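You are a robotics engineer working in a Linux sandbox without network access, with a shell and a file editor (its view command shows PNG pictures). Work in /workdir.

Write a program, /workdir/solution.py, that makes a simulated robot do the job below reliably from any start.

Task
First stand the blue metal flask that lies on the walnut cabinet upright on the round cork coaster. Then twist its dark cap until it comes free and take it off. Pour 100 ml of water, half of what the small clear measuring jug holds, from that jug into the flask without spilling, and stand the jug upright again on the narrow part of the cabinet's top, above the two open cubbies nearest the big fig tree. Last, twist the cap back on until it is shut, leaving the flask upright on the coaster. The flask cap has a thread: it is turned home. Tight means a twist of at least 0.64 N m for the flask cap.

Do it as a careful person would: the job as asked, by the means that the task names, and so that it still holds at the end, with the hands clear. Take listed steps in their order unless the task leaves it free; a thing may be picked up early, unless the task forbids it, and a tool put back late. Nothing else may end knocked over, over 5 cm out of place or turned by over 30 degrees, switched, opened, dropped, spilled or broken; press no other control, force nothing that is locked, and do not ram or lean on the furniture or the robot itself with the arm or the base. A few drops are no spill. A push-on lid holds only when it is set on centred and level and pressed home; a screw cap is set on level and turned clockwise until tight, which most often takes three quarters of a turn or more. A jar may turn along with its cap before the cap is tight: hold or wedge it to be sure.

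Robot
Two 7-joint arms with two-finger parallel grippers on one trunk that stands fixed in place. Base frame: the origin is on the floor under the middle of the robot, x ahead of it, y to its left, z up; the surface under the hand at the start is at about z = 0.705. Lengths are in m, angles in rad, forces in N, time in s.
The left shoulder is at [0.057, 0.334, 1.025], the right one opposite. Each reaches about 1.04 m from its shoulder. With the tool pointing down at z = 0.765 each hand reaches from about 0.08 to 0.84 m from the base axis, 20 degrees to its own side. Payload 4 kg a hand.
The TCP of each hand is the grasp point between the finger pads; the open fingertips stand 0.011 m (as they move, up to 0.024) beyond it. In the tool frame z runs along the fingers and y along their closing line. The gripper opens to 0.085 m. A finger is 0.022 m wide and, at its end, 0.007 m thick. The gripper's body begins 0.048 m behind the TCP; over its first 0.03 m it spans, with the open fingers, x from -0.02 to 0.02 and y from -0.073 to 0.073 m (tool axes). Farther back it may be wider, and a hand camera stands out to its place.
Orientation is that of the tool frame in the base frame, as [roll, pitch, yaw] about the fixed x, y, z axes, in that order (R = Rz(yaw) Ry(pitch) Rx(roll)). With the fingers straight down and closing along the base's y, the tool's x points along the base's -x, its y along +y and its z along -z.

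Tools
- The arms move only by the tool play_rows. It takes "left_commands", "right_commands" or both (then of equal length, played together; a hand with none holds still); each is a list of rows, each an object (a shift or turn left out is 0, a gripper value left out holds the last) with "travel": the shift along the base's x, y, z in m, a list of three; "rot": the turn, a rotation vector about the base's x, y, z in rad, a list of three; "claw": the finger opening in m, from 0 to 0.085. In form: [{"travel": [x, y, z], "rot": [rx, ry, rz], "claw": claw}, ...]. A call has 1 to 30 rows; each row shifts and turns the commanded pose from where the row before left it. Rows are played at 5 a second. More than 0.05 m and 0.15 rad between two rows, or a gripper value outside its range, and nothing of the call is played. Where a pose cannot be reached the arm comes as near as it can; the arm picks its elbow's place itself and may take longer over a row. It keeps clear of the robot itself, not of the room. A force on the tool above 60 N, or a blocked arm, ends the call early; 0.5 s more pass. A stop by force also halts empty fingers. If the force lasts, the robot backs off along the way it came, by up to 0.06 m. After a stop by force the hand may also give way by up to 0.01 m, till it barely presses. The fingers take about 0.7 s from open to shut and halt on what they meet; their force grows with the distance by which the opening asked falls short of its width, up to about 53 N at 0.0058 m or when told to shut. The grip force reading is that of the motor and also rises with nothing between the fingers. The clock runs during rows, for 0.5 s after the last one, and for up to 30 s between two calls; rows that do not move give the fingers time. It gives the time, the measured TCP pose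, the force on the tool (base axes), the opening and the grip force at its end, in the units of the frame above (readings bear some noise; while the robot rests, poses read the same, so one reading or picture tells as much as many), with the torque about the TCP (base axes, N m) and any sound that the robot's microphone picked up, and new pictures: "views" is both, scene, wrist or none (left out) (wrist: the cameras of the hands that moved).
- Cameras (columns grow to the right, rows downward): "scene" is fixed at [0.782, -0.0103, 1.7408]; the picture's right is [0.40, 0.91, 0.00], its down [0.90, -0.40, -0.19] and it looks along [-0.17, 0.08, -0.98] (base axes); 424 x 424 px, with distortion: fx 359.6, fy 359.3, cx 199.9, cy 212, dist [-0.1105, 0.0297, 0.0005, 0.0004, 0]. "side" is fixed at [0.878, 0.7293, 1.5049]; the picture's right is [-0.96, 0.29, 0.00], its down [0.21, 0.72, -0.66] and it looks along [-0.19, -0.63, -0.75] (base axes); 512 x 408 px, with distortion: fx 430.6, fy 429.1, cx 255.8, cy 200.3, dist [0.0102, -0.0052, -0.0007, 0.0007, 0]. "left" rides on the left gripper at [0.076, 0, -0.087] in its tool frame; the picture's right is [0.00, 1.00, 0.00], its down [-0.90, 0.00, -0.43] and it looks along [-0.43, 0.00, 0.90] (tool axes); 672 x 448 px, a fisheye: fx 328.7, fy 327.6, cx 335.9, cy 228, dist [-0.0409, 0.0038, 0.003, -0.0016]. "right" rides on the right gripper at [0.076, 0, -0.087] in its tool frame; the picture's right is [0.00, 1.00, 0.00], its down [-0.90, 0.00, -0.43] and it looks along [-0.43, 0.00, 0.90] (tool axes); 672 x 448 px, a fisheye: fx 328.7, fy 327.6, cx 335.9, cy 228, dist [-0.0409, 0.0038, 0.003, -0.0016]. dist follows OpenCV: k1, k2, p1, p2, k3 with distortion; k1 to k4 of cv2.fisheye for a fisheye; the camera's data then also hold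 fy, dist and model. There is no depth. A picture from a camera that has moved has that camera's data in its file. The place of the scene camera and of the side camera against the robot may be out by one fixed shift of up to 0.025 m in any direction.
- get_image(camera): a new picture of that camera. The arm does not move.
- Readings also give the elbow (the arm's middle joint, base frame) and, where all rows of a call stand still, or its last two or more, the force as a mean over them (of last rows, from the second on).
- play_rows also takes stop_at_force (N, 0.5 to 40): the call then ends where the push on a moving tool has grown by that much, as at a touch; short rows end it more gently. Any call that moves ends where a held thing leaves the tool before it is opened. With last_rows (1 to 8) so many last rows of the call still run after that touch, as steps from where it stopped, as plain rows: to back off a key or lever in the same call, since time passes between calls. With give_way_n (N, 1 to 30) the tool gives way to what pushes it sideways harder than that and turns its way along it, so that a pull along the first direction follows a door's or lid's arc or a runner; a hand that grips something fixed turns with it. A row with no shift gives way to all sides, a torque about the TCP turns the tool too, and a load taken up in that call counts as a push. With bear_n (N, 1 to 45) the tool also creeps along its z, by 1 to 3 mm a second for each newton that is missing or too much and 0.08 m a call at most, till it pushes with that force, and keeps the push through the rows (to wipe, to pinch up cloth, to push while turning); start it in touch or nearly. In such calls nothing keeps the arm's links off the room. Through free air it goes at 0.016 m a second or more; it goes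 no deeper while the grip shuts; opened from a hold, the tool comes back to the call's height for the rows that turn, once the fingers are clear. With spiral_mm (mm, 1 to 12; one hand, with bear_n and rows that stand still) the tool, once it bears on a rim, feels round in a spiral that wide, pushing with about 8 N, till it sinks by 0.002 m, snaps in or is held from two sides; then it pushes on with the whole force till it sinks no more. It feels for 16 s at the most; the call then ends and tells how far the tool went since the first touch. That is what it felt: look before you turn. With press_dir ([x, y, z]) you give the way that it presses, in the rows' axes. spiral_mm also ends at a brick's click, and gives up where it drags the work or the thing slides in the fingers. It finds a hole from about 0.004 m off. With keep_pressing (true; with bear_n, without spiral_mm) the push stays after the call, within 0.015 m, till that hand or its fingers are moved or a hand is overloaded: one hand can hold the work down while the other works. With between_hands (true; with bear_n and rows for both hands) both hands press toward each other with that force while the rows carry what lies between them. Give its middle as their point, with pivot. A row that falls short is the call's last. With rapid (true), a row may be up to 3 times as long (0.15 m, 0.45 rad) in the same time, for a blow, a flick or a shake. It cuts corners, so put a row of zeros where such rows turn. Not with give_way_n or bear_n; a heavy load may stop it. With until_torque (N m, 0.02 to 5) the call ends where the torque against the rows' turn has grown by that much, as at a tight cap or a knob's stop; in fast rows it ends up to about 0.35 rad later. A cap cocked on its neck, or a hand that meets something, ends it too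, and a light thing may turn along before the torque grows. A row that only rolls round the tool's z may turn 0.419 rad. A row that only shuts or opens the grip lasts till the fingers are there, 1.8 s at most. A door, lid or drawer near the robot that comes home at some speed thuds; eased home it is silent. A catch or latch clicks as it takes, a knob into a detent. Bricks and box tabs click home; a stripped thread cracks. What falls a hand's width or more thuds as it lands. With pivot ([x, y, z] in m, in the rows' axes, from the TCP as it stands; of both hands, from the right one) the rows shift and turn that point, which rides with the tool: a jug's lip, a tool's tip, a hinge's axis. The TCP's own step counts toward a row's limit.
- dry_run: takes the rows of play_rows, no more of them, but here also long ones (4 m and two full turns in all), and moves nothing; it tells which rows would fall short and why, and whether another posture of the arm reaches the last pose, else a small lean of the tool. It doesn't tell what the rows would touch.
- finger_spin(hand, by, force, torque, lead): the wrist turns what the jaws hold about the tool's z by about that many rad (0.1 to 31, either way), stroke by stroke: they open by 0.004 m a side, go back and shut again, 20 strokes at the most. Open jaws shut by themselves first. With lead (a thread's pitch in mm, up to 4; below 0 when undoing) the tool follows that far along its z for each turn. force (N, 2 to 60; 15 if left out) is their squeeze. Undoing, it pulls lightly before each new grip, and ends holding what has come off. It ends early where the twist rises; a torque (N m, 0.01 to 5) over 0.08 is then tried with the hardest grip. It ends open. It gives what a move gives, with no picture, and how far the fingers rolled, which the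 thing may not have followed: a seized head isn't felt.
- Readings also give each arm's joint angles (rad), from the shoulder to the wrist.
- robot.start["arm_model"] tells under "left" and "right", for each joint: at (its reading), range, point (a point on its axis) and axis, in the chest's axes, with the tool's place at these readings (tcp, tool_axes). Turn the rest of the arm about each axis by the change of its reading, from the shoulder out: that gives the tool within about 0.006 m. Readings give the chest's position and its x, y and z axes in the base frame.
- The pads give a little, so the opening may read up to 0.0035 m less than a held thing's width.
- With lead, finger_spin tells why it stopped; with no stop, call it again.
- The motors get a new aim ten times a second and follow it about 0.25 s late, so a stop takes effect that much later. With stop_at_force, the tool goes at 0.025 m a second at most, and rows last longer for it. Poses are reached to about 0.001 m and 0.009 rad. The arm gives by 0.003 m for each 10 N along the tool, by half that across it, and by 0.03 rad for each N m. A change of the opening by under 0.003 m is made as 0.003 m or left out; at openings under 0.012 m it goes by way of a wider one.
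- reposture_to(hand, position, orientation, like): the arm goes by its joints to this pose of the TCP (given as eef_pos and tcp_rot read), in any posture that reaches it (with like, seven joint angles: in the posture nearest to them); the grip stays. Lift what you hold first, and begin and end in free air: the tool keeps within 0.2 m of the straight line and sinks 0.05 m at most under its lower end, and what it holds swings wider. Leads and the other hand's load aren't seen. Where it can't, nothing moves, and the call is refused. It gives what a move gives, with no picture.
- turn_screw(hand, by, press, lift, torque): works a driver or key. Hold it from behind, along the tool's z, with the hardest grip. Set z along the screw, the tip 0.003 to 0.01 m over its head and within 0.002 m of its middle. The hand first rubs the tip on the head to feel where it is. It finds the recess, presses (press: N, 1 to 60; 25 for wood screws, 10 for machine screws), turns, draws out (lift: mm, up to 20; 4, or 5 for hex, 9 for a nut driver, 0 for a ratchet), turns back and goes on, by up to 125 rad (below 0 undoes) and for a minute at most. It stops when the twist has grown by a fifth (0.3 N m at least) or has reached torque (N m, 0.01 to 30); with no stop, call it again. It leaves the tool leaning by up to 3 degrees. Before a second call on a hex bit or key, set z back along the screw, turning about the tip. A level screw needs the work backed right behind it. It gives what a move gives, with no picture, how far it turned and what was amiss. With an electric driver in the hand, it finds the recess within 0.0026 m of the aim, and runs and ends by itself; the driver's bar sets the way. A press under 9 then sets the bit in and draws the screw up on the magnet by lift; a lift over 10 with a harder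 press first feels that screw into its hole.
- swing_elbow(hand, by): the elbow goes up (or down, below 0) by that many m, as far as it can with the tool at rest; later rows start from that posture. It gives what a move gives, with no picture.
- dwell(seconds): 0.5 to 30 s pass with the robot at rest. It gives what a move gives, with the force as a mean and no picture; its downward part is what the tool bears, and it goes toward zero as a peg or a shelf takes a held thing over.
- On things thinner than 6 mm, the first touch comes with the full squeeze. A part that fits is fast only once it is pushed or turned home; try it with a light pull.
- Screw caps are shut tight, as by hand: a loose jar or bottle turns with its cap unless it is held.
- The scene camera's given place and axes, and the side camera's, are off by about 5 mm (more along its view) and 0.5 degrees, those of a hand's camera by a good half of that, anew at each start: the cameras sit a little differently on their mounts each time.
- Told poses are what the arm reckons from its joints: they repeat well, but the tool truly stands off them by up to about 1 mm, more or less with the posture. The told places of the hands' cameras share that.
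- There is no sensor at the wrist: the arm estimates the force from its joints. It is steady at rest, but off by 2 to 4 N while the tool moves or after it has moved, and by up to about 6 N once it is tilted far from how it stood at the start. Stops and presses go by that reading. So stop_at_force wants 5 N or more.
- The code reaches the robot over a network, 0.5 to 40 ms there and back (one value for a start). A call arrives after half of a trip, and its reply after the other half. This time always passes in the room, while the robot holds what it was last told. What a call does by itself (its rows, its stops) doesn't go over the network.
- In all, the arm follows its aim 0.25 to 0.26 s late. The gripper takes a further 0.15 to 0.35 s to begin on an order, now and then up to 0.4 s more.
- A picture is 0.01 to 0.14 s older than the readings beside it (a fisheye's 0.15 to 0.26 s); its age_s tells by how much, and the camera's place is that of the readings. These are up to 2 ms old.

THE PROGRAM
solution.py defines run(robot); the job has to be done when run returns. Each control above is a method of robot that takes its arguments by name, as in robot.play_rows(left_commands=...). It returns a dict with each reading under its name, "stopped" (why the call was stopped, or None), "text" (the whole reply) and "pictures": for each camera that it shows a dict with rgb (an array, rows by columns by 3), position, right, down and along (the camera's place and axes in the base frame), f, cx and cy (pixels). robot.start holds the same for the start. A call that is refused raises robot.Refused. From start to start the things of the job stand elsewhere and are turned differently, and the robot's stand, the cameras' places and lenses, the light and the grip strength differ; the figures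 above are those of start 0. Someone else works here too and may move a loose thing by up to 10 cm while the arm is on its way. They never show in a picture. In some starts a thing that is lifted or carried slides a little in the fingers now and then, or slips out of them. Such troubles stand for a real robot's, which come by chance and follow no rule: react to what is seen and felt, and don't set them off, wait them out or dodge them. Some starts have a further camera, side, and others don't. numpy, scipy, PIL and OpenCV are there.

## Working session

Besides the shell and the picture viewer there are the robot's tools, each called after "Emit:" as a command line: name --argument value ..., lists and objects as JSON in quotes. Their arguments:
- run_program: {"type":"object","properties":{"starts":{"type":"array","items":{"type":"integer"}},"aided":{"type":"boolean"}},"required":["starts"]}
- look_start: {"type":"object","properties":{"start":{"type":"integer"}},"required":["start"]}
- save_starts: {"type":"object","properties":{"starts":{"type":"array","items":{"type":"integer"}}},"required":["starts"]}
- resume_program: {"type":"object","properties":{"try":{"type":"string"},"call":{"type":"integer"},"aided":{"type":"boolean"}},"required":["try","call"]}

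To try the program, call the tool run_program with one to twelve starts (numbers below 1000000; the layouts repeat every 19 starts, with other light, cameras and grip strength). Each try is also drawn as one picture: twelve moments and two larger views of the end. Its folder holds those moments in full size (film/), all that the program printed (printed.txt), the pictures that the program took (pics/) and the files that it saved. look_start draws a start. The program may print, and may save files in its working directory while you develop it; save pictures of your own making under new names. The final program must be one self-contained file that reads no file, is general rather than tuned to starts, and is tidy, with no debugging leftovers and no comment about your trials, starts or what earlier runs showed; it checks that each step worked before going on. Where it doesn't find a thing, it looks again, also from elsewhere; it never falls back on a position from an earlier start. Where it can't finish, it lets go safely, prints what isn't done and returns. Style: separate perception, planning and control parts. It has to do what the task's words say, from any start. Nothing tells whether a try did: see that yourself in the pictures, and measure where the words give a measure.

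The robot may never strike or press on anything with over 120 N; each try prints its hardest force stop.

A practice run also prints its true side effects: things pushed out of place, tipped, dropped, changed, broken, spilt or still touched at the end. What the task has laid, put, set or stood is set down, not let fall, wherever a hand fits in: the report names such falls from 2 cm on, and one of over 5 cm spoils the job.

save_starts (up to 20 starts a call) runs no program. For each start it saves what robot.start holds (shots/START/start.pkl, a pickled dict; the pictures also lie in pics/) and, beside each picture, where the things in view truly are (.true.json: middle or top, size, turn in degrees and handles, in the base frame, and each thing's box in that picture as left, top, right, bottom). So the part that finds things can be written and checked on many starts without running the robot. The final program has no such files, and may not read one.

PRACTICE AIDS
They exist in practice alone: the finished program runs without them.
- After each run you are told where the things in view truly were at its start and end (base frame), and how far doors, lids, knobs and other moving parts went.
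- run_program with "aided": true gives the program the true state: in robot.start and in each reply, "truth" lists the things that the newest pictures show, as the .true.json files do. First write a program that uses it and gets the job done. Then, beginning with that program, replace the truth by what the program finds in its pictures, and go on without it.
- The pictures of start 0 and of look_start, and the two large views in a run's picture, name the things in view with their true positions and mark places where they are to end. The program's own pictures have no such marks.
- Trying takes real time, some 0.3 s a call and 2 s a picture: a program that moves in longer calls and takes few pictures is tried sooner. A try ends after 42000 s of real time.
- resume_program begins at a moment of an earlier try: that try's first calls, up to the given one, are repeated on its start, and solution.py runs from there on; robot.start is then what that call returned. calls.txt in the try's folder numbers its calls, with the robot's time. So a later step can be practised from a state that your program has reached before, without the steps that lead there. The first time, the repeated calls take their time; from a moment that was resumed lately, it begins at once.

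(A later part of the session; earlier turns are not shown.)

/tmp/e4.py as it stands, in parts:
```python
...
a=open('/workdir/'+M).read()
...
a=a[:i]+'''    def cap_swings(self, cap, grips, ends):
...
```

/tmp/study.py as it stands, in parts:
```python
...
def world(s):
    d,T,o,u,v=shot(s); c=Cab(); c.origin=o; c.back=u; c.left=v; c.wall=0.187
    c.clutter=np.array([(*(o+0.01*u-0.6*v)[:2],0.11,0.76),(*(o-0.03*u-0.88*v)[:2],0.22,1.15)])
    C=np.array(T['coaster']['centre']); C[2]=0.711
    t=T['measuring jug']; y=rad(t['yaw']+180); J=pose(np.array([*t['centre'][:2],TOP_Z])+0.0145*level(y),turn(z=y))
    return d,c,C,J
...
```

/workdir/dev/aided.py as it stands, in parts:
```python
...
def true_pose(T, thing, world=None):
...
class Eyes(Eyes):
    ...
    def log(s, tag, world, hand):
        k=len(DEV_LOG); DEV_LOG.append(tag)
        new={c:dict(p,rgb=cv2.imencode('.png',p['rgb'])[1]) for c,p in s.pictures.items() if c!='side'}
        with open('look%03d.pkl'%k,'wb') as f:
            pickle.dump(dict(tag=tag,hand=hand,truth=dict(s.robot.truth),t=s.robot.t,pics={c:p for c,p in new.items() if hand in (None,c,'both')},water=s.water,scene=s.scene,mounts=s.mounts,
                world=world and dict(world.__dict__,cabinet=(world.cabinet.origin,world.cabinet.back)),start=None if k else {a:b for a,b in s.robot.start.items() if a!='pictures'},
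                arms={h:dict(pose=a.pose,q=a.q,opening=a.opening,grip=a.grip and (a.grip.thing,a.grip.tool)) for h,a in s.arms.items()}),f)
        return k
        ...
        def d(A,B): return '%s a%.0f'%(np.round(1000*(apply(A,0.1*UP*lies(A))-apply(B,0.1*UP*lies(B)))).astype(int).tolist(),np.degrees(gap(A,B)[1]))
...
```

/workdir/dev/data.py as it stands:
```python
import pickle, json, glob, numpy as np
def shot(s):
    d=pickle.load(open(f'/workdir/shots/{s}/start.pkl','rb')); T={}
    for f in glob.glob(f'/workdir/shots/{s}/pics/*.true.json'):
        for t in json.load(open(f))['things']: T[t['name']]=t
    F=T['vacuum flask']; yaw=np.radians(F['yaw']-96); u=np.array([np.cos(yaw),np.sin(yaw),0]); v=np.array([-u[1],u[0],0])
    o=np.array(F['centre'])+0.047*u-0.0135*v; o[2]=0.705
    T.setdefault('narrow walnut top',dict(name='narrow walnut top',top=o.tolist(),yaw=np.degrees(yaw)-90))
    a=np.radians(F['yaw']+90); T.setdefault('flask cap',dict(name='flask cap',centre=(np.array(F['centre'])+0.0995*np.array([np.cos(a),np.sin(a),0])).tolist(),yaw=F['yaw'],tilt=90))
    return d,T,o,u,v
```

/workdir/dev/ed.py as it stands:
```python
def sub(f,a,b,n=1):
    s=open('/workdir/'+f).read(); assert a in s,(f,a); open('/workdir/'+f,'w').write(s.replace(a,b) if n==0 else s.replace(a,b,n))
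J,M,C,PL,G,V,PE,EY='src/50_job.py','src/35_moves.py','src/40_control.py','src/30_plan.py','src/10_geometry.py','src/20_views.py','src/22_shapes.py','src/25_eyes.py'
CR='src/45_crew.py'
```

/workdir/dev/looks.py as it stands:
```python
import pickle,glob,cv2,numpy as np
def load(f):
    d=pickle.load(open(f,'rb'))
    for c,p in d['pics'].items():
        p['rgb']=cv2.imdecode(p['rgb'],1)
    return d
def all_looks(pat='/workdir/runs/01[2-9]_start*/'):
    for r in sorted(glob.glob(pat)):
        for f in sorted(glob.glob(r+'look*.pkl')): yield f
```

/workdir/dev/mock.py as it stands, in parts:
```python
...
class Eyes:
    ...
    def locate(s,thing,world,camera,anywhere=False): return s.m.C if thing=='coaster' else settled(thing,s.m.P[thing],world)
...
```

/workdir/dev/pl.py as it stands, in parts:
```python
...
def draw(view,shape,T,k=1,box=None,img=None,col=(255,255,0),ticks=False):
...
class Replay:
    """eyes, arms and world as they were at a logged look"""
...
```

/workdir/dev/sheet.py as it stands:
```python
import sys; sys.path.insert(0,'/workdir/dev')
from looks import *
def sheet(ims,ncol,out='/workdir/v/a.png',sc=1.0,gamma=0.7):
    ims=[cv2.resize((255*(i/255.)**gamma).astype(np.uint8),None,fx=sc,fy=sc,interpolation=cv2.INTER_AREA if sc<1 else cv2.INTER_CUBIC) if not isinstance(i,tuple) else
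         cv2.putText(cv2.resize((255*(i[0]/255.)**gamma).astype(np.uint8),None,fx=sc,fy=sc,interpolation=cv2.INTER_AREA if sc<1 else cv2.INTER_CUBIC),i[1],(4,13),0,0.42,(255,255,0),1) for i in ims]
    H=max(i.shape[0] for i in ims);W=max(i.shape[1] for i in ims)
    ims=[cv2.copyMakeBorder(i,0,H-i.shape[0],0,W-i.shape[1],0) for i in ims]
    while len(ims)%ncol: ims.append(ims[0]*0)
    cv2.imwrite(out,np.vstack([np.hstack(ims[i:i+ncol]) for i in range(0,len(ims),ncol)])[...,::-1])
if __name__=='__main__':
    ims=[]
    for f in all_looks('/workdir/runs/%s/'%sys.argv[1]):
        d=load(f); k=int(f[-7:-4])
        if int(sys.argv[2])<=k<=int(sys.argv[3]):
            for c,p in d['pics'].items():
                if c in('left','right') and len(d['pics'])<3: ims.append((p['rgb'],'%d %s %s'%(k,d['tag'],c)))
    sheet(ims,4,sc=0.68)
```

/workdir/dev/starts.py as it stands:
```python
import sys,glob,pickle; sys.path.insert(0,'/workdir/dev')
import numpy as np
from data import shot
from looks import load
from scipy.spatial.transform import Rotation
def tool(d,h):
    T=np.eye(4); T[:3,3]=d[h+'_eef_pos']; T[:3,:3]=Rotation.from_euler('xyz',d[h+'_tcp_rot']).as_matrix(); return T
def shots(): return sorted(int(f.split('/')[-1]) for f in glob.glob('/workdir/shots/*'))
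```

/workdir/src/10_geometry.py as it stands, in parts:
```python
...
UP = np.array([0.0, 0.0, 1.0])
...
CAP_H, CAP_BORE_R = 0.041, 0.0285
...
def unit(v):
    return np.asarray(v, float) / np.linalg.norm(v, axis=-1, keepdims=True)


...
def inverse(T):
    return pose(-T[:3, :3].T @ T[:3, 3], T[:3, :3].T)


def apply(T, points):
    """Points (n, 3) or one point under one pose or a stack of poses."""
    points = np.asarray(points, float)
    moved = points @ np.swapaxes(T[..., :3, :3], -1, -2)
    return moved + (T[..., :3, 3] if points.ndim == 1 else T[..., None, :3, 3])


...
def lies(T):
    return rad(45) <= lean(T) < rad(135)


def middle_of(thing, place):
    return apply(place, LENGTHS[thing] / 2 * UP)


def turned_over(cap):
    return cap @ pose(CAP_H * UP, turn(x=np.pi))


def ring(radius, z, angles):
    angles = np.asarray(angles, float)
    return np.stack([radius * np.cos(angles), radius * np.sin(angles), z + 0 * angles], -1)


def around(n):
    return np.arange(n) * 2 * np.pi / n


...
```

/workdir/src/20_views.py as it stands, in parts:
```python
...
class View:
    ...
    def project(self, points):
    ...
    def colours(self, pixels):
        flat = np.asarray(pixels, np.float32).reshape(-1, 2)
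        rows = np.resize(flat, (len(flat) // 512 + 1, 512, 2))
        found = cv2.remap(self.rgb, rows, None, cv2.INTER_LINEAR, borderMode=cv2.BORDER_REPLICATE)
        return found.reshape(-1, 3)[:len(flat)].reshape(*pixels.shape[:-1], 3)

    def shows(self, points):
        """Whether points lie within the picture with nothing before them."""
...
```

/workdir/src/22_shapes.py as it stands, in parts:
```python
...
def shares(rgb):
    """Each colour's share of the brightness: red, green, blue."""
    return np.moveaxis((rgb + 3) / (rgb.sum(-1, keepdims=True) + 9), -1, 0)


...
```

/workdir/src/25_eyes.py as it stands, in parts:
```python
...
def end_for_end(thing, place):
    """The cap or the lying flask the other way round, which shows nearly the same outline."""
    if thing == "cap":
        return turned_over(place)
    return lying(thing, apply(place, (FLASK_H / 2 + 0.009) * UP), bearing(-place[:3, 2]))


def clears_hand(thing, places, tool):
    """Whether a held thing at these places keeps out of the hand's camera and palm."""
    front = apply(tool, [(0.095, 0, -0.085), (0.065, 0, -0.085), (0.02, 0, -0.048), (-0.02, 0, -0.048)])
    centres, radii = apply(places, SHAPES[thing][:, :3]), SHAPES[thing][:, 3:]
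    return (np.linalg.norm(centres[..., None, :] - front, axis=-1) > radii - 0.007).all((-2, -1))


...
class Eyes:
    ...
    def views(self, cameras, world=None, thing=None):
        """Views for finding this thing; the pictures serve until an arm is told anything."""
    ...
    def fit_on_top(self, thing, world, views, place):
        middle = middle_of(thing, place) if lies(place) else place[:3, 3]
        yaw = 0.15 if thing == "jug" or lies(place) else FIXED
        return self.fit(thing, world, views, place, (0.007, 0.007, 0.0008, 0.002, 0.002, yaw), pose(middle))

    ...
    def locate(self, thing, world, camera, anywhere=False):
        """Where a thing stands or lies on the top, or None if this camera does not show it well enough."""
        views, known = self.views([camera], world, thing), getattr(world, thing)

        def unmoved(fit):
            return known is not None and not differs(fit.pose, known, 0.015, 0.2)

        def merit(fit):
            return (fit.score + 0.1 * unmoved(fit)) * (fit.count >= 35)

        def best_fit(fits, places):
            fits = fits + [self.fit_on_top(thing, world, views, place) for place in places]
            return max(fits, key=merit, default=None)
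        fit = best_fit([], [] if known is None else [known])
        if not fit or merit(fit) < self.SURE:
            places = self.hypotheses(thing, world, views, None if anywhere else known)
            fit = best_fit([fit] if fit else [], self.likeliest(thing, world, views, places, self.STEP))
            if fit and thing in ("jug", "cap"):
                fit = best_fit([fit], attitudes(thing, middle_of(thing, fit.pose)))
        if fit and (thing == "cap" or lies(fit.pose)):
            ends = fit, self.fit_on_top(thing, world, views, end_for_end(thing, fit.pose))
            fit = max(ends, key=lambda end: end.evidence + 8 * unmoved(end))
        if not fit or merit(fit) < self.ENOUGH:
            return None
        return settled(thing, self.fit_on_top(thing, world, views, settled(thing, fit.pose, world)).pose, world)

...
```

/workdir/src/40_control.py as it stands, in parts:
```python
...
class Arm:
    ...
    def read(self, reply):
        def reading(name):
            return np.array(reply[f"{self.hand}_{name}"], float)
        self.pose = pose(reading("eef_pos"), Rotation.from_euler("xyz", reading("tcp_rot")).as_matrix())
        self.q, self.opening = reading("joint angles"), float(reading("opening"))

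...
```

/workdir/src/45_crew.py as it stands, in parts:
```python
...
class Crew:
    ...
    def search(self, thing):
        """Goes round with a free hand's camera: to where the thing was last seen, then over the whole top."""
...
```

View /workdir/v/a.png

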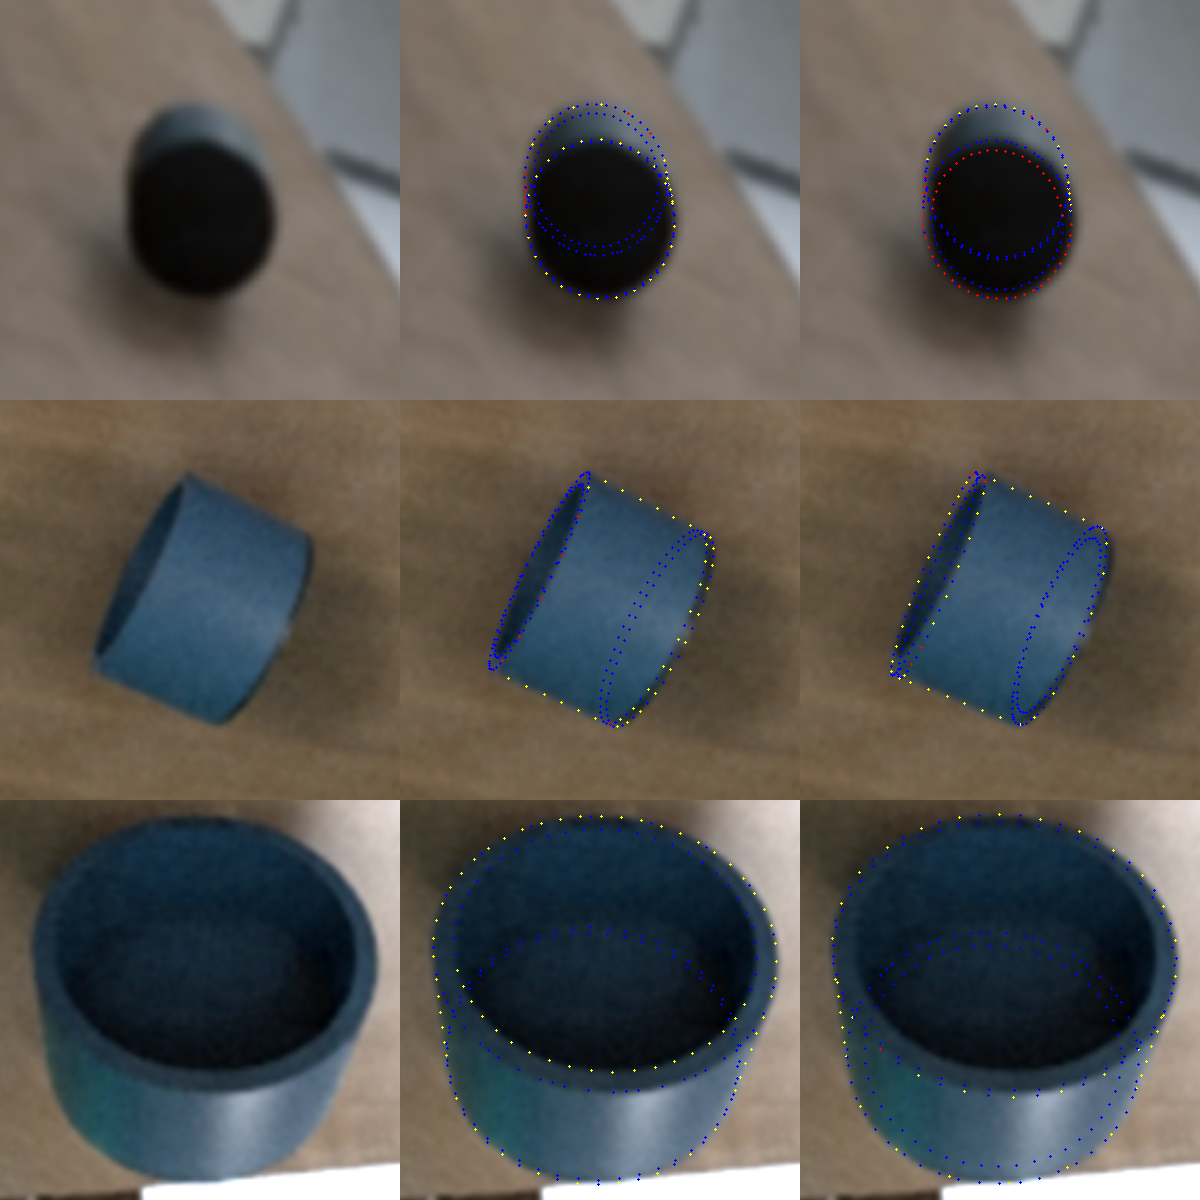

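```bash
cd /workdir; cat > /tmp/a.py <<'E'
exec(open('/workdir/dev/pl.py').read())
import re
for run in sys.argv[1:]:
    got=[]
    if not os.path.exists(run+'/log.txt'): continue
    for l in [l for l in open(run+'/log.txt') if 'locate cap' in l]:
        k=int(re.search(r'look(\d+)',l)[1]); r=Replay(run,k); T=r.T.get('flask cap')
        if not T or T['centre'][2]<0.7 or T['centre'][2]>0.76: continue
        c=np.array(T['centre']); v=r.eyes.views([r.cam],r.world,'cap')[0]
        key=(r.cam,tuple((v.place[:3,3]/0.03).round()),T['tilt'],tuple((c/0.03).round()))
        if key in got or not v.shows(c[None])[0]: continue
        got.append(key)
        P=true_pose(r.T,'cap'); P=r.eyes.fit_on_top('cap',r.world,[v],P).pose
        eye=apply(inverse(P),v.place[:3,3]); top=eye[2]>CAP_H/2
        z=CAP_H*top; elev=np.degrees(np.arctan2(abs(eye[2]-z),np.hypot(*eye[:2])))*(not 0<eye[2]<CAP_H)
        pts=apply(P,np.concatenate([ring(rr,z,around(12)) for rr in (0.01,0.02)])); ok=v.shows(pts)
        if not ok.any(): continue
        rgb=v.colours(v.project(pts))[ok]; m=np.median(rgb,0); s=shares(m)
        print('TOP ' if top else 'OPEN','%.2f'%(s[2]-s[0]),m.round(),'elev %2d'%elev,r.cam[0],'d%.2f'%np.linalg.norm(eye),'t%d'%T['tilt'],run[5:],k,flush=True)
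E
export OMP_NUM_THREADS=1; (python3 /tmp/a.py runs/025_* > /tmp/c1.txt &  python3 /tmp/a.py runs/024_* runs/023_* runs/022_* > /tmp/c2.txt; wait); cat /tmp/c1.txt /tmp/c2.txt | grep OPEN | sort -k2 -n; echo; cat /tmp/c1.txt /tmp/c2.txt | grep -c TOP;  cat /tmp/c1.txt /tmp/c2.txt | grep TOP | sort -k2 -g | tail -25
```

```text
OPEN -0.16 [9. 6. 4.] elev 44 r d0.47 t90 024_start90 189
OPEN -0.15 [9. 7. 4.] elev 37 r d0.43 t90 024_start90 140
OPEN -0.14 [11.  8.  6.] elev 30 r d0.50 t90 024_start90 193
OPEN -0.14 [14. 12.  8.] elev 20 r d0.44 t90 024_start90 132
OPEN -0.14 [8. 6. 4.] elev 54 r d0.61 t90 024_start90 212
OPEN -0.13 [10.  8.  5.] elev 30 r d0.50 t90 024_start90 244
OPEN -0.13 [10.  8.  5.] elev 40 r d0.51 t90 024_start90 261
OPEN -0.13 [10.  8.  6.] elev 27 r d0.44 t90 024_start90 201
OPEN -0.13 [15. 12.  9.] elev 28 r d0.44 t90 024_start90 88
OPEN -0.13 [16. 14. 10.] elev 16 s d1.04 t90 024_start90 50
OPEN -0.13 [67. 56. 44.] elev  6 s d1.01 t100 025_start27 54
OPEN -0.13 [74. 62. 49.] elev  6 l d0.40 t100 025_start27 76
OPEN -0.13 [8. 6. 4.] elev 45 r d0.51 t90 024_start90 210
OPEN -0.13 [8. 6. 4.] elev 50 r d0.60 t90 024_start90 134
OPEN -0.13 [89. 75. 59.] elev  8 r d0.52 t100 025_start27 314
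OPEN -0.13 [9. 6. 5.] elev 56 r d0.85 t90 024_start90 142
OPEN -0.12 [16. 16. 10.] elev  8 l d0.38 t90 024_start90 116
OPEN -0.12 [63. 54. 43.] elev  5 l d0.41 t100 025_start27 277
OPEN -0.12 [63. 54. 43.] elev 24 l d0.46 t100 025_start27 312
OPEN -0.12 [66. 57. 45.] elev 23 l d0.35 t100 025_start27 329
OPEN -0.12 [70. 60. 48.] elev 23 l d0.47 t100 025_start27 321
OPEN -0.12 [72. 61. 50.] elev  5 l d0.41 t100 025_start27 233
OPEN -0.12 [75. 64. 51.] elev 18 l d0.32 t100 025_start27 363
OPEN -0.12 [82. 70. 57.] elev  9 r d0.82 t100 025_start27 230
OPEN -0.12 [84. 71. 57.] elev  8 r d0.78 t100 025_start27 218
OPEN -0.12 [84. 71. 57.] elev 12 r d0.76 t100 025_start27 289
OPEN -0.12 [87. 74. 60.] elev  8 r d0.52 t100 025_start27 402
OPEN -0.11 [15. 14. 10.] elev 16 l d0.44 t90 024_start90 86
OPEN -0.11 [16. 15. 10.] elev 10 l d0.47 t90 024_start90 165
OPEN -0.11 [19. 16. 13.] elev  8 s d1.03 t90 024_start90 111
OPEN -0.11 [54. 47. 38.] elev 12 l d0.60 t100 025_start27 220
OPEN -0.11 [69. 61. 49.] elev  0 l d0.41 t100 025_start27 259
OPEN -0.11 [73. 63. 51.] elev  8 l d0.39 t100 025_start27 59
OPEN -0.11 [8. 8. 5.] elev 20 l d0.24 t90 024_start90 207
OPEN -0.11 [80. 68. 55.] elev  1 r d0.40 t100 025_start27 103
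OPEN -0.11 [86. 74. 60.] elev  1 r d0.53 t100 025_start27 393
OPEN -0.10 [11.  9.  7.] elev 46 r d0.47 t90 024_start90 53
OPEN -0.10 [4. 3. 2.] elev 48 r d0.51 t90 024_start90 128
OPEN -0.10 [70. 61. 50.] elev 17 l d0.30 t100 025_start27 310
OPEN -0.10 [8. 8. 5.] elev 18 l d0.48 t90 024_start90 208
OPEN -0.09 [8. 8. 5.] elev 22 l d0.22 t90 024_start90 171
OPEN -0.06 [11.  9.  8.] elev 50 r d0.56 t90 024_start90 45
OPEN -0.06 [4. 4. 3.] elev 38 l d0.44 t90 024_start90 114
OPEN -0.05 [10.  9.  8.] elev 49 r d0.65 t90 024_start90 47
OPEN -0.05 [15. 16. 12.] elev  7 l d0.40 t90 024_start90 138
OPEN 0.02 [25. 27. 27.] elev 38 r d0.52 t180 023_start42 155
OPEN 0.09 [14. 19. 20.] elev  0 l d0.19 t90 024_start90 94
OPEN 0.10 [55. 67. 77.] elev  0 l d0.61 t89 025_start20 49
OPEN 0.12 [24. 32. 36.] elev  1 l d0.44 t90 024_start90 112
OPEN 0.17 [12. 19. 22.] elev  0 l d0.37 t90 024_start90 127
OPEN 0.19 [14. 22. 28.] elev 80 s d1.27 t180 024_start95 225
OPEN 0.19 [32. 50. 62.] elev  0 l d0.40 t90 024_start90 199
OPEN 0.21 [ 4.  8. 10.] elev 63 r d0.28 t180 025_start28 47
OPEN 0.21 [ 9. 15. 20.] elev 77 s d1.05 t180 025_start31 95
OPEN 0.21 [1. 2. 4.] elev 28 l d0.66 t180 025_start31 43
OPEN 0.21 [12. 21. 26.] elev 78 s d1.28 t180 024_start95 156
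OPEN 0.21 [12. 21. 27.] elev 78 s d1.28 t180 024_start95 195
OPEN 0.22 [11. 20. 25.] elev 74 s d1.30 t180 024_start95 109
OPEN 0.22 [14. 26. 32.] elev 64 l d0.28 t180 025_start29 42
OPEN 0.23 [10. 18. 24.] elev 82 l d0.20 t180 024_start95 126
OPEN 0.23 [10. 19. 24.] elev 74 s d1.30 t180 024_start95 46
OPEN 0.23 [2. 6. 8.] elev 62 l d0.29 t180 025_start25 80
OPEN 0.24 [ 6. 13. 17.] elev 82 l d0.18 t180 024_start95 118
OPEN 0.24 [11. 22. 28.] elev 62 r d0.29 t180 025_start31 81
OPEN 0.24 [12. 22. 29.] elev 68 l d0.34 t180 023_start42 154
OPEN 0.24 [18. 31. 43.] elev  8 l d0.20 t180 025_start36 43
OPEN 0.24 [22. 37. 51.] elev 10 l d0.29 t89 025_start20 70
OPEN 0.24 [23. 38. 52.] elev 10 l d0.29 t89 025_start20 144
OPEN 0.25 [ 8. 16. 22.] elev  7 l d0.20 t180 025_start29 44
OPEN 0.25 [14. 26. 35.] elev  7 r d0.29 t90 025_start25 63
OPEN 0.26 [ 6. 13. 18.] elev 75 s d0.95 t180 023_start42 156
OPEN 0.26 [ 8. 17. 23.] elev 80 l d0.18 t180 024_start95 127
OPEN 0.26 [ 9. 19. 26.] elev  7 l d0.20 t180 025_start31 92
OPEN 0.26 [ 9. 20. 25.] elev 63 r d0.28 t180 025_start29 47
OPEN 0.26 [1. 4. 7.] elev 42 r d0.49 t180 025_start22 41
OPEN 0.26 [11. 23. 31.] elev 65 r d0.29 t180 025_start25 75
OPEN 0.26 [12. 22. 30.] elev 62 l d0.28 t180 025_start26 41
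OPEN 0.27 [ 4.  9. 14.] elev 41 r d0.50 t180 025_start29 41
OPEN 0.27 [ 7. 15. 21.] elev 63 r d0.29 t180 025_start22 59
OPEN 0.27 [ 8. 16. 23.] elev 63 r d0.46 t180 025_start31 86
OPEN 0.27 [10. 20. 28.] elev 62 l d0.28 t180 025_start26 46
OPEN 0.27 [11. 21. 30.] elev 52 r d0.18 t90 025_start25 65
OPEN 0.27 [11. 21. 30.] elev 63 r d0.45 t180 025_start31 84
OPEN 0.28 [ 3.  8. 12.] elev 62 l d0.37 t180 025_start27 40
OPEN 0.28 [ 5. 10. 17.] elev 54 l d0.18 t180 025_start31 83
OPEN 0.28 [11. 25. 33.] elev 63 l d0.28 t180 025_start21 47
OPEN 0.28 [13. 27. 37.] elev 63 l d0.29 t180 025_start21 52
OPEN 0.29 [ 5. 13. 18.] elev 75 l d0.18 t180 025_start31 96
OPEN 0.29 [ 6. 14. 20.] elev 63 r d0.29 t180 025_start22 47
OPEN 0.29 [ 6. 16. 22.] elev 80 l d0.18 t180 024_start95 137
OPEN 0.29 [ 8. 19. 27.] elev 63 l d0.28 t180 025_start31 90
OPEN 0.29 [ 9. 20. 27.] elev 53 r d0.29 t180 025_start31 44
OPEN 0.30 [ 2.  6. 10.] elev 37 l d0.53 t180 025_start26 40
OPEN 0.30 [ 5. 14. 20.] elev 39 l d0.17 t180 025_start29 49
OPEN 0.30 [ 7. 15. 23.] elev 54 l d0.32 t180 025_start36 41
OPEN 0.30 [ 7. 18. 25.] elev 63 r d0.29 t180 025_start36 46
OPEN 0.31 [ 2.  7. 11.] elev 43 l d0.48 t180 024_start95 261
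OPEN 0.31 [ 3.  9. 15.] elev 35 r d0.53 t180 025_start21 46
OPEN 0.31 [ 4. 13. 18.] elev 55 l d0.18 t180 024_start95 234
OPEN 0.31 [ 5. 14. 20.] elev 21 l d0.76 t180 025_start25 74
OPEN 0.31 [ 5. 15. 21.] elev 52 l d0.19 t180 024_start95 165
OPEN 0.31 [ 6. 14. 22.] elev 60 l d0.38 t180 025_start22 58
OPEN 0.31 [ 6. 17. 23.] elev 54 l d0.18 t180 024_start95 270
OPEN 0.31 [ 7. 18. 25.] elev 62 l d0.28 t180 025_start27 41
OPEN 0.31 [ 7. 19. 26.] elev 54 l d0.18 t180 024_start95 280
OPEN 0.31 [ 9. 21. 31.] elev 52 r d0.18 t180 025_start25 77
OPEN 0.32 [ 5. 16. 22.] elev 53 l d0.18 t180 024_start95 180
OPEN 0.32 [ 6. 18. 25.] elev 55 l d0.18 t180 024_start95 201
OPEN 0.32 [ 7. 18. 25.] elev 52 l d0.18 t180 025_start27 43
OPEN 0.32 [ 7. 18. 26.] elev 63 l d0.28 t180 025_start22 42
OPEN 0.32 [ 7. 20. 27.] elev 54 l d0.19 t180 025_start21 49
OPEN 0.32 [ 8. 20. 29.] elev 53 l d0.19 t180 025_start26 43
OPEN 0.32 [ 8. 20. 29.] elev 55 l d0.18 t180 024_start95 95
OPEN 0.33 [ 5. 14. 21.] elev 39 l d0.17 t180 025_start26 48
OPEN 0.33 [ 5. 14. 22.] elev 39 l d0.17 t180 025_start31 100
OPEN 0.33 [ 5. 16. 23.] elev 55 l d0.39 t180 024_start95 44
OPEN 0.33 [ 6. 17. 24.] elev 55 l d0.18 t180 024_start95 85
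OPEN 0.33 [ 7. 19. 27.] elev 55 l d0.18 t180 024_start95 90
OPEN 0.33 [ 7. 20. 28.] elev 54 l d0.18 t180 024_start95 80
OPEN 0.34 [ 4. 13. 20.] elev 44 l d0.46 t180 024_start95 192
OPEN 0.34 [ 4. 13. 20.] elev 53 l d0.19 t180 025_start22 44
OPEN 0.34 [ 6. 18. 27.] elev 39 l d0.18 t180 025_start21 54
OPEN 0.35 [ 3. 10. 17.] elev 38 l d0.17 t180 025_start22 49

220
TOP  0.21 [ 6. 17. 15.] elev 50 l d0.22 t0 022_start67 43
TOP  0.21 [2. 8. 7.] elev 53 l d0.22 t0 025_start22 78
TOP  0.22 [ 3. 10.  9.] elev 53 l d0.22 t0 022_start60 44
TOP  0.22 [ 3. 14. 12.] elev 55 l d0.23 t0 023_start77 84
TOP  0.22 [ 5. 17. 15.] elev 52 l d0.21 t0 025_start36 57
TOP  0.22 [ 6. 17. 17.] elev 54 r d0.22 t0 024_start82 63
TOP  0.22 [ 6. 19. 17.] elev 53 l d0.22 t0 025_start26 57
TOP  0.22 [ 7. 20. 20.] elev 62 l d0.31 t0 025_start19 41
TOP  0.23 [ 3. 12. 12.] elev 53 l d0.21 t0 024_start83 72
TOP  0.23 [ 4. 15. 14.] elev 53 l d0.22 t0 024_start62 63
TOP  0.23 [ 5. 16. 16.] elev 54 r d0.22 t0 024_start82 96
TOP  0.24 [ 4. 13. 13.] elev 54 l d0.21 t0 024_start83 77
TOP  0.24 [ 4. 15. 13.] elev 53 l d0.22 t0 025_start22 82
TOP  0.24 [ 4. 15. 14.] elev 52 l d0.23 t0 023_start77 48
TOP  0.24 [ 4. 15. 14.] elev 54 l d0.22 t0 022_start76 80
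TOP  0.24 [ 4. 15. 14.] elev 54 l d0.22 t0 023_start62 70
TOP  0.24 [ 4. 17. 15.] elev 48 l d0.22 t0 024_start42 43
TOP  0.24 [10. 19. 26.] elev 27 l d0.21 t90 025_start28 44
TOP  0.25 [ 4. 17. 16.] elev 53 l d0.22 t0 023_start42 70
TOP  0.25 [ 6. 20. 20.] elev 51 l d0.44 t0 025_start19 40
TOP  0.26 [ 5. 22. 20.] elev 54 l d0.22 t0 025_start21 63
TOP  0.27 [ 5. 20. 19.] elev 52 l d0.21 t0 025_start19 47
TOP  0.27 [ 6. 25. 23.] elev  6 l d0.51 t89 025_start20 47
TOP  0.27 [ 8. 17. 24.] elev 16 r d0.59 t90 025_start28 41
TOP  0.28 [ 5. 19. 19.] elev 53 l d0.21 t0 025_start19 43
```

```bash
cd /workdir; python3 - <<'E'
import re,numpy as np
rows=[]
for l in open('/tmp/c1.txt').readlines()+open('/tmp/c2.txt').readlines():
    m=re.match(r'(\w+)\s+\S+ \[(.*?)\] elev\s+(\d+) (\w) d(\S+) t(\d+) (\S+) (\d+)',l)
    if not m: continue
    c=np.array([float(x) for x in m[2].split()]); s=(c+3)/(c.sum()+9)
    if m[7] in('024_start90','025_start27') and 45<int(m[6])<135: continue
    rows.append((m[1],round(s[2]-s[1],3),c.tolist(),int(m[3]),m[4],m[5],m[6],m[7],m[8]))
for k in ('TOP','OPEN'):
    r=sorted([x for x in rows if x[0]==k],key=lambda x:x[1]); print(k,len(r),np.percentile([x[1] for x in r],[0,5,50,95,100]))
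    for x in (r[-14:] if k=='TOP' else r[:12]): print('  ',x)
E
```

```text
TOP 205 [-0.114  -0.0548 -0.019   0.0284  0.121 ]
   ('TOP', np.float64(0.024), [23.0, 25.0, 27.0], 63, 's', '1.12', '0', '023_start21', '89')
   ('TOP', np.float64(0.024), [9.0, 11.0, 12.0], 79, 's', '0.98', '0', '023_start42', '120')
   ('TOP', np.float64(0.026), [9.0, 10.0, 11.0], 75, 's', '0.99', '0', '024_start42', '47')
   ('TOP', np.float64(0.029), [6.0, 9.0, 10.0], 64, 's', '1.08', '0', '024_start83', '42')
   ('TOP', np.float64(0.029), [6.0, 9.0, 10.0], 82, 's', '1.02', '0', '022_start72', '48')
   ('TOP', np.float64(0.029), [6.0, 9.0, 10.0], 80, 's', '1.02', '0', '022_start72', '83')
   ('TOP', np.float64(0.03), [16.0, 20.0, 22.0], 84, 's', '1.01', '0', '023_start62', '51')
   ('TOP', np.float64(0.032), [5.0, 8.0, 9.0], 64, 'l', '0.22', '0', '022_start60', '80')
   ('TOP', np.float64(0.035), [14.0, 16.0, 18.0], 61, 's', '1.13', '0', '025_start21', '66')
   ('TOP', np.float64(0.037), [5.0, 6.0, 7.0], 80, 's', '0.95', '0', '022_start74', '41')
   ('TOP', np.float64(0.038), [21.0, 23.0, 26.0], 75, 's', '1.05', '0', '025_start19', '50')
   ('TOP', np.float64(0.079), [17.0, 28.0, 35.0], 15, 'l', '0.30', '90', '025_start28', '42')
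   ('TOP', np.float64(0.109), [10.0, 19.0, 26.0], 27, 'l', '0.21', '90', '025_start28', '44')
   ('TOP', np.float64(0.121), [8.0, 17.0, 24.0], 16, 'r', '0.59', '90', '025_start28', '41')
OPEN 74 [0.      0.074   0.119   0.15805 0.179  ]
   ('OPEN', np.float64(0.0), [25.0, 27.0, 27.0], 38, 'r', '0.52', '180', '023_start42', '155')
   ('OPEN', np.float64(0.048), [55.0, 67.0, 77.0], 0, 'l', '0.61', '89', '025_start20', '49')
   ('OPEN', np.float64(0.065), [4.0, 8.0, 10.0], 63, 'r', '0.28', '180', '025_start28', '47')
   ('OPEN', np.float64(0.074), [14.0, 26.0, 32.0], 64, 'l', '0.28', '180', '025_start29', '42')
   ('OPEN', np.float64(0.074), [12.0, 21.0, 26.0], 78, 's', '1.28', '180', '024_start95', '156')
   ('OPEN', np.float64(0.077), [11.0, 20.0, 25.0], 74, 's', '1.30', '180', '024_start95', '109')
   ('OPEN', np.float64(0.079), [9.0, 20.0, 25.0], 63, 'r', '0.28', '180', '025_start29', '47')
   ('OPEN', np.float64(0.08), [2.0, 6.0, 8.0], 62, 'l', '0.29', '180', '025_start25', '80')
   ('OPEN', np.float64(0.081), [10.0, 19.0, 24.0], 74, 's', '1.30', '180', '024_start95', '46')
   ('OPEN', np.float64(0.082), [14.0, 22.0, 28.0], 80, 's', '1.27', '180', '024_start95', '225')
   ('OPEN', np.float64(0.086), [11.0, 22.0, 28.0], 62, 'r', '0.29', '180', '025_start31', '81')
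   ('OPEN', np.float64(0.087), [12.0, 21.0, 27.0], 78, 's', '1.28', '180', '024_start95', '195')
```

```bash
cd /workdir; cp -r src src_bak14
python3 - <<'E'
exec(open('dev/ed.py').read())
sub(EY,'''def clears_hand(thing, places, tool):''','''def face_fits(view, cap):
    """Whether an end of the cap faces the camera and has its colour: the top is black, the inside blue."""
    rise = unit(apply(inverse(cap), view.place[:3, 3]) - CAP_H / 2 * UP)[2]
    face = apply(cap, ring(0.015, CAP_H * (rise > 0), around(12)))
    _, green, blue = shares(np.median(view.colours(view.project(face)), 0))
    return abs(rise) > 0.3 and view.shows(face).all() and (blue - green < 0.055) == (rise > 0)


def clears_hand(thing, places, tool):'''.replace('rise','height'))
sub(EY,'''            return (fit.score + 0.1 * unmoved(fit)) * (fit.count >= 35)
''','''            return (fit.score + 0.1 * unmoved(fit) - 0.1 * (thing == "cap" and lies(fit.pose))) * (fit.count >= 35)

        def evidence(fit):
            return fit.evidence + 8 * unmoved(fit) + 20 * (thing == "cap" and face_fits(views[0], fit.pose))
''')
sub(EY,'''            ends = fit, self.fit_on_top(thing, world, views, end_for_end(thing, fit.pose))
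            fit = max(ends, key=lambda end: end.evidence + 8 * unmoved(end))
''','''            fit = max(fit, self.fit_on_top(thing, world, views, end_for_end(thing, fit.pose)), key=evidence)
''')
E
export OMP_NUM_THREADS=1; R=(runs/025_start{19,21,22,25,26,28,29,31,33,36} runs/024_start{42,62,90,95})
(timeout 560 python3 dev/t_cap.py prior runs/025_start{19,21,22,25,26,28,29} > /tmp/c1.txt & timeout 560 python3 dev/t_cap.py prior runs/025_start{31,36} runs/024_start{42,62,68,83} runs/025_start33 > /tmp/c2.txt; wait); cat /tmp/c1.txt /tmp/c2.txt | wc -l;  cat /tmp/c1.txt /tmp/c2.txt | grep -E 'BAD|vis.*NONE|t(89|90) '
```

```text
174
025_start25 62 l d0.82 vis true t90 y-16 | tilt 90 yaw 75 err [ 2 -1  0] sc 0.71 n75 other -7.6 vs 37.8 6.0s 
025_start25 63 r d0.29 vis true t90 y-16 | NONE 0.9s 
025_start25 65 r d0.20 vis true t90 y-16 | tilt 90 yaw 73 err [ 0 -1  0] sc 0.80 n69 other 36.7 vs 42.4 0.1s 
025_start28 40 l d0.40 hid true t90 y98 | NONE 1.9s 
025_start28 41 r d0.58 vis true t90 y98 | tilt 90 yaw 3 err [3 1 0] sc 0.71 n71 other 29.2 vs 36.0 1.3s 
025_start28 42 l d0.30 vis true t90 y98 | tilt 90 yaw 9 err [-1  2  0] sc 0.55 n71 other 15.4 vs 23.0 0.9s 
025_start28 44 l d0.20 vis true t90 y98 | tilt 90 yaw 8 err [0 1 0] sc 0.52 n71 other 12.8 vs 21.1 1.1s 
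025_start31 43 l d0.67 vis true t180 y123 | tilt 0 yaw 0 err [  3 -15   0] sc 0.47 n38 other 9.6 vs 11.0 3.2s BAD
025_start31 83 l d0.20 vis true t180 y123 | NONE 1.1s 
025_start31 92 l d0.20 vis true t180 y-178 | tilt 0 yaw 0 err [0 0 0] sc 0.61 n75 other 15.5 vs 28.9 1.9s BAD
025_start36 40 l d0.42 hid true t180 y-53 | tilt 90 yaw -46 err [ -10 -164   13] sc 0.56 n43 other -0.1 vs 16.9 4.7s BAD
025_start33 40 l d0.40 vis true t53 y139 | NONE 1.7s 
025_start33 41 r d0.55 vis true t53 y139 | NONE 1.2s 
025_start33 43 s d0.96 vis true t53 y139 | NONE 0.8s 
025_start33 48 r d0.61 vis true t53 y139 | NONE 0.8s 
025_start33 75 l d0.39 vis true t53 y139 | NONE 0.9s 
025_start33 100 l d0.44 vis true t53 y139 | NONE 1.3s 
025_start33 102 l d0.32 vis true t53 y139 | NONE 0.8s 
025_start33 104 r d0.38 vis true t53 y139 | NONE 0.3s 
025_start33 117 l d0.36 vis true t53 y139 | NONE 1.2s 
025_start33 135 l d0.40 vis true t53 y139 | NONE 0.9s 
025_start33 137 l d0.33 vis true t53 y139 | NONE 0.4s 
025_start33 139 r d0.39 vis true t53 y139 | NONE 0.3s 
025_start33 160 r d0.59 vis true t53 y139 | NONE 0.6s 
025_start33 168 r d0.85 vis true t53 y139 | NONE 0.6s 
025_start33 191 l d0.19 vis true t53 y139 | NONE 0.6s 
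025_start33 194 r d0.53 vis true t53 y139 | NONE 0.6s 
025_start33 202 r d0.40 vis true t53 y139 | NONE 0.6s 
025_start33 218 l d0.47 vis true t53 y139 | NONE 0.5s 
025_start33 220 r d0.50 vis true t53 y139 | NONE 0.5s 
025_start33 222 r d0.56 vis true t53 y139 | NONE 0.5s 
025_start33 226 l d0.33 vis true t53 y139 | NONE 0.7s 
025_start33 228 r d0.39 vis true t53 y139 | NONE 0.5s 
025_start33 234 l d0.31 vis true t53 y139 | NONE 0.6s 
025_start33 238 r d0.50 vis true t53 y139 | NONE 0.5s 
025_start33 324 l d0.42 vis true t53 y139 | NONE 0.6s 
025_start33 332 l d0.31 vis true t53 y139 | NONE 0.6s 
025_start33 352 r d0.50 vis true t53 y139 | NONE 0.6s 
025_start33 357 l d0.28 vis true t53 y139 | NONE 0.6s 
025_start33 401 l d0.28 vis true t53 y139 | NONE 0.6s 
025_start33 445 l d0.28 vis true t53 y139 | NONE 0.6s 
```

```bash
cd /workdir; cat > /tmp/a.py <<'E'
exec(open('/workdir/dev/pl.py').read())
ims=[]
for run,k in (('025_start31',83),('025_start31',92),('025_start36',40)):
    r=Replay('runs/'+run,k); v=r.eyes.views([r.cam],r.world,'cap')[0]
    P=true_pose(r.T,'cap'); 
    fs=[r.eyes.fit_on_top('cap',r.world,[v],Q) for Q in (P,turned_over(P))]
    L=r.eyes.locate('cap',r.world,r.cam)
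    print(k,[(round(f.score,2),f.count,round(f.evidence,1)) for f in fs], r.T['flask cap'], r.world.cap)
    kk=2
    if k==40: P=L; fs[1]=r.eyes.fit_on_top('cap',r.world,[v],L)
    c=v.project(middle_of('cap',P))*kk
    im=cv2.resize(np.clip(v.rgb*1.6,0,255).astype(np.uint8),None,fx=kk,fy=kk,interpolation=cv2.INTER_CUBIC)
    x,y=c.astype(int)
    ims.append(im[max(y-200,0):y+200,max(x-200,0):x+200])
    for f in fs: ims.append(draw(v,cap_edges,f.pose,kk,img=im.copy())[max(y-200,0):y+200,max(x-200,0):x+200])
from PIL import Image
ims=[cv2.resize(i,(400,400)) for i in ims]
Image.fromarray(np.vstack([np.hstack(ims[i:i+3]) for i in (0,3,6)])).save('v/a.png')
E
OMP_NUM_THREADS=1 python3 /tmp/a.py; grep -A3 -B3 -E 'look(83|92) ' runs/025_start31/log.txt | cut -c1-200
```

```text
83 [(np.float64(0.27), 69, np.float64(0.2)), (np.float64(0.29), 73, np.float64(2.0))] {'name': 'flask cap', 'centre': [0.751, -0.054, 0.725], 'size': [0.066, 0.066, 0.041], 'yaw': 123.0, 'tilt': 180, 'foot_top_z': [0.705, 0.746]} [[ 1.      0.      0.      0.7519]
 [ 0.     -1.     -0.     -0.0532]
 [ 0.      0.     -1.      0.746 ]
 [ 0.      0.      0.      1.    ]]
92 [(np.float64(0.51), 49, np.float64(15.5)), (np.float64(0.6), 75, np.float64(28.8))] {'name': 'flask cap', 'centre': [0.491, 0.586, 0.725], 'size': [0.066, 0.066, 0.041], 'yaw': -178.0, 'tilt': 180, 'foot_top_z': [0.705, 0.746]} [[ 1.      0.      0.      0.4909]
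 [ 0.     -1.     -0.      0.5847]
 [ 0.      0.     -1.      0.746 ]
 [ 0.      0.      0.      1.    ]]
40 [(np.float64(0.0), 0, np.float64(0.0)), (np.float64(0.0), 0, np.float64(0.0))] {'name': 'flask cap', 'centre': [0.692, 0.368, 0.725], 'size': [0.066, 0.066, 0.041], 'yaw': -53.0, 'tilt': 180, 'foot_top_z': [0.705, 0.746]} None
  look82 locate coaster right NONE 0.05 n38 (0.1s)
  #169 t423.7 play r n12 [0.614, 0.1167, 1.3076] o0.0853 F[-0.4, -0.3, 1.3] M[-0.03, -0.05, -0.12] q[0.37, 0.6, 0.18, 0.79, 1.94, -1.33, -1.88] | lag[0, 1, -1]
  #170 t427.7 play l n17 [0.7216, 0.0248, 0.784] o0.0853 F[3.4, -0.7, -1.6] M[-0.27, -0.11, -0.33] q[0.2, 1.12, 0.15, 1.35, 1.56, -0.92, -0.86] | lag[0, -1, -1] pot[1.113, 0.107, 0.884] y-45 t0 saucer
  look83 locate cap left NONE 0.29 n73 (4.3s)
  #173 t434.2 play r n19 [0.633, -0.0995, 1.0782] o0.0853 F[-0.9, -0.6, 0.0] M[0.02, -0.04, 0.04] q[0.55, 0.75, 0.52, 0.69, 2.78, -1.68, 0.15] | lag[-1, 1, -1]
  look84 locate cap right ok 0.69 n71 d0.45 at [0.749, -0.056, 0.746] moved [-3, -3, 0] a0 ERR [-2, -2, 0] a0 (4.5s)
  #176 t438.8 play l n2 [0.7196, 0.0226, 0.7845] o0.0853 F[3.4, -1.0, -2.4] M[-0.19, 0.06, -0.23] q[0.2, 1.12, 0.15, 1.35, 1.56, -0.92, -0.86] | lag[1, 0, 0]
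--
  #200 t498.4 repo l n0 [0.1961, 0.7499, 0.8821] o0.0853 F[0.5, 1.2, 1.8] M[-0.17, 0.13, 0.09] q[-1.34, 0.35, -0.1, 2.14, 0.13, 0.3, -0.31] |
  #201 t502.7 repo l n0 [0.3287, 0.5374, 1.0051] o0.0853 F[3.0, -0.4, 0.5] M[-0.18, 0.38, -0.02] q[-1.95, 0.2, -0.52, 2.35, -1.09, 1.03, -0.74] |
  #202 t504.7 play l n7 [0.4078, 0.5988, 0.7842] o0.0853 F[2.8, 0.4, 0.6] M[-0.34, 0.27, 0.09] q[-1.64, 1.03, -0.49, 2.24, -1.74, 0.55, 0.15] | lag[0, 0, 0]
  look92 locate cap left ok 0.61 n75 d0.21 at [0.491, 0.586, 0.705] moved [0, 1, -41] a180 ERR [0, 0, -41] a180 (4.1s)
  look93 locate flask scene ok 0.54 n56 d1.07 at [0.672, 0.703, 0.711] moved [0, 0, 0] a0 ERR [-1, -1, 0] a0 (2.3s)
  look94 locate jug scene ok 0.64 n174 d1.09 at [0.614, 0.507, 0.705] moved [0, 1, 0] a0 ERR [-1, -1, 0] a0 (0.1s)
  look95 locate cap scene ok 0.50 n75 d1.10 at [0.486, 0.58, 0.705] moved [-5, -6, 0] a0 ERR [-5, -6, -41] a180 (0.8s)
```

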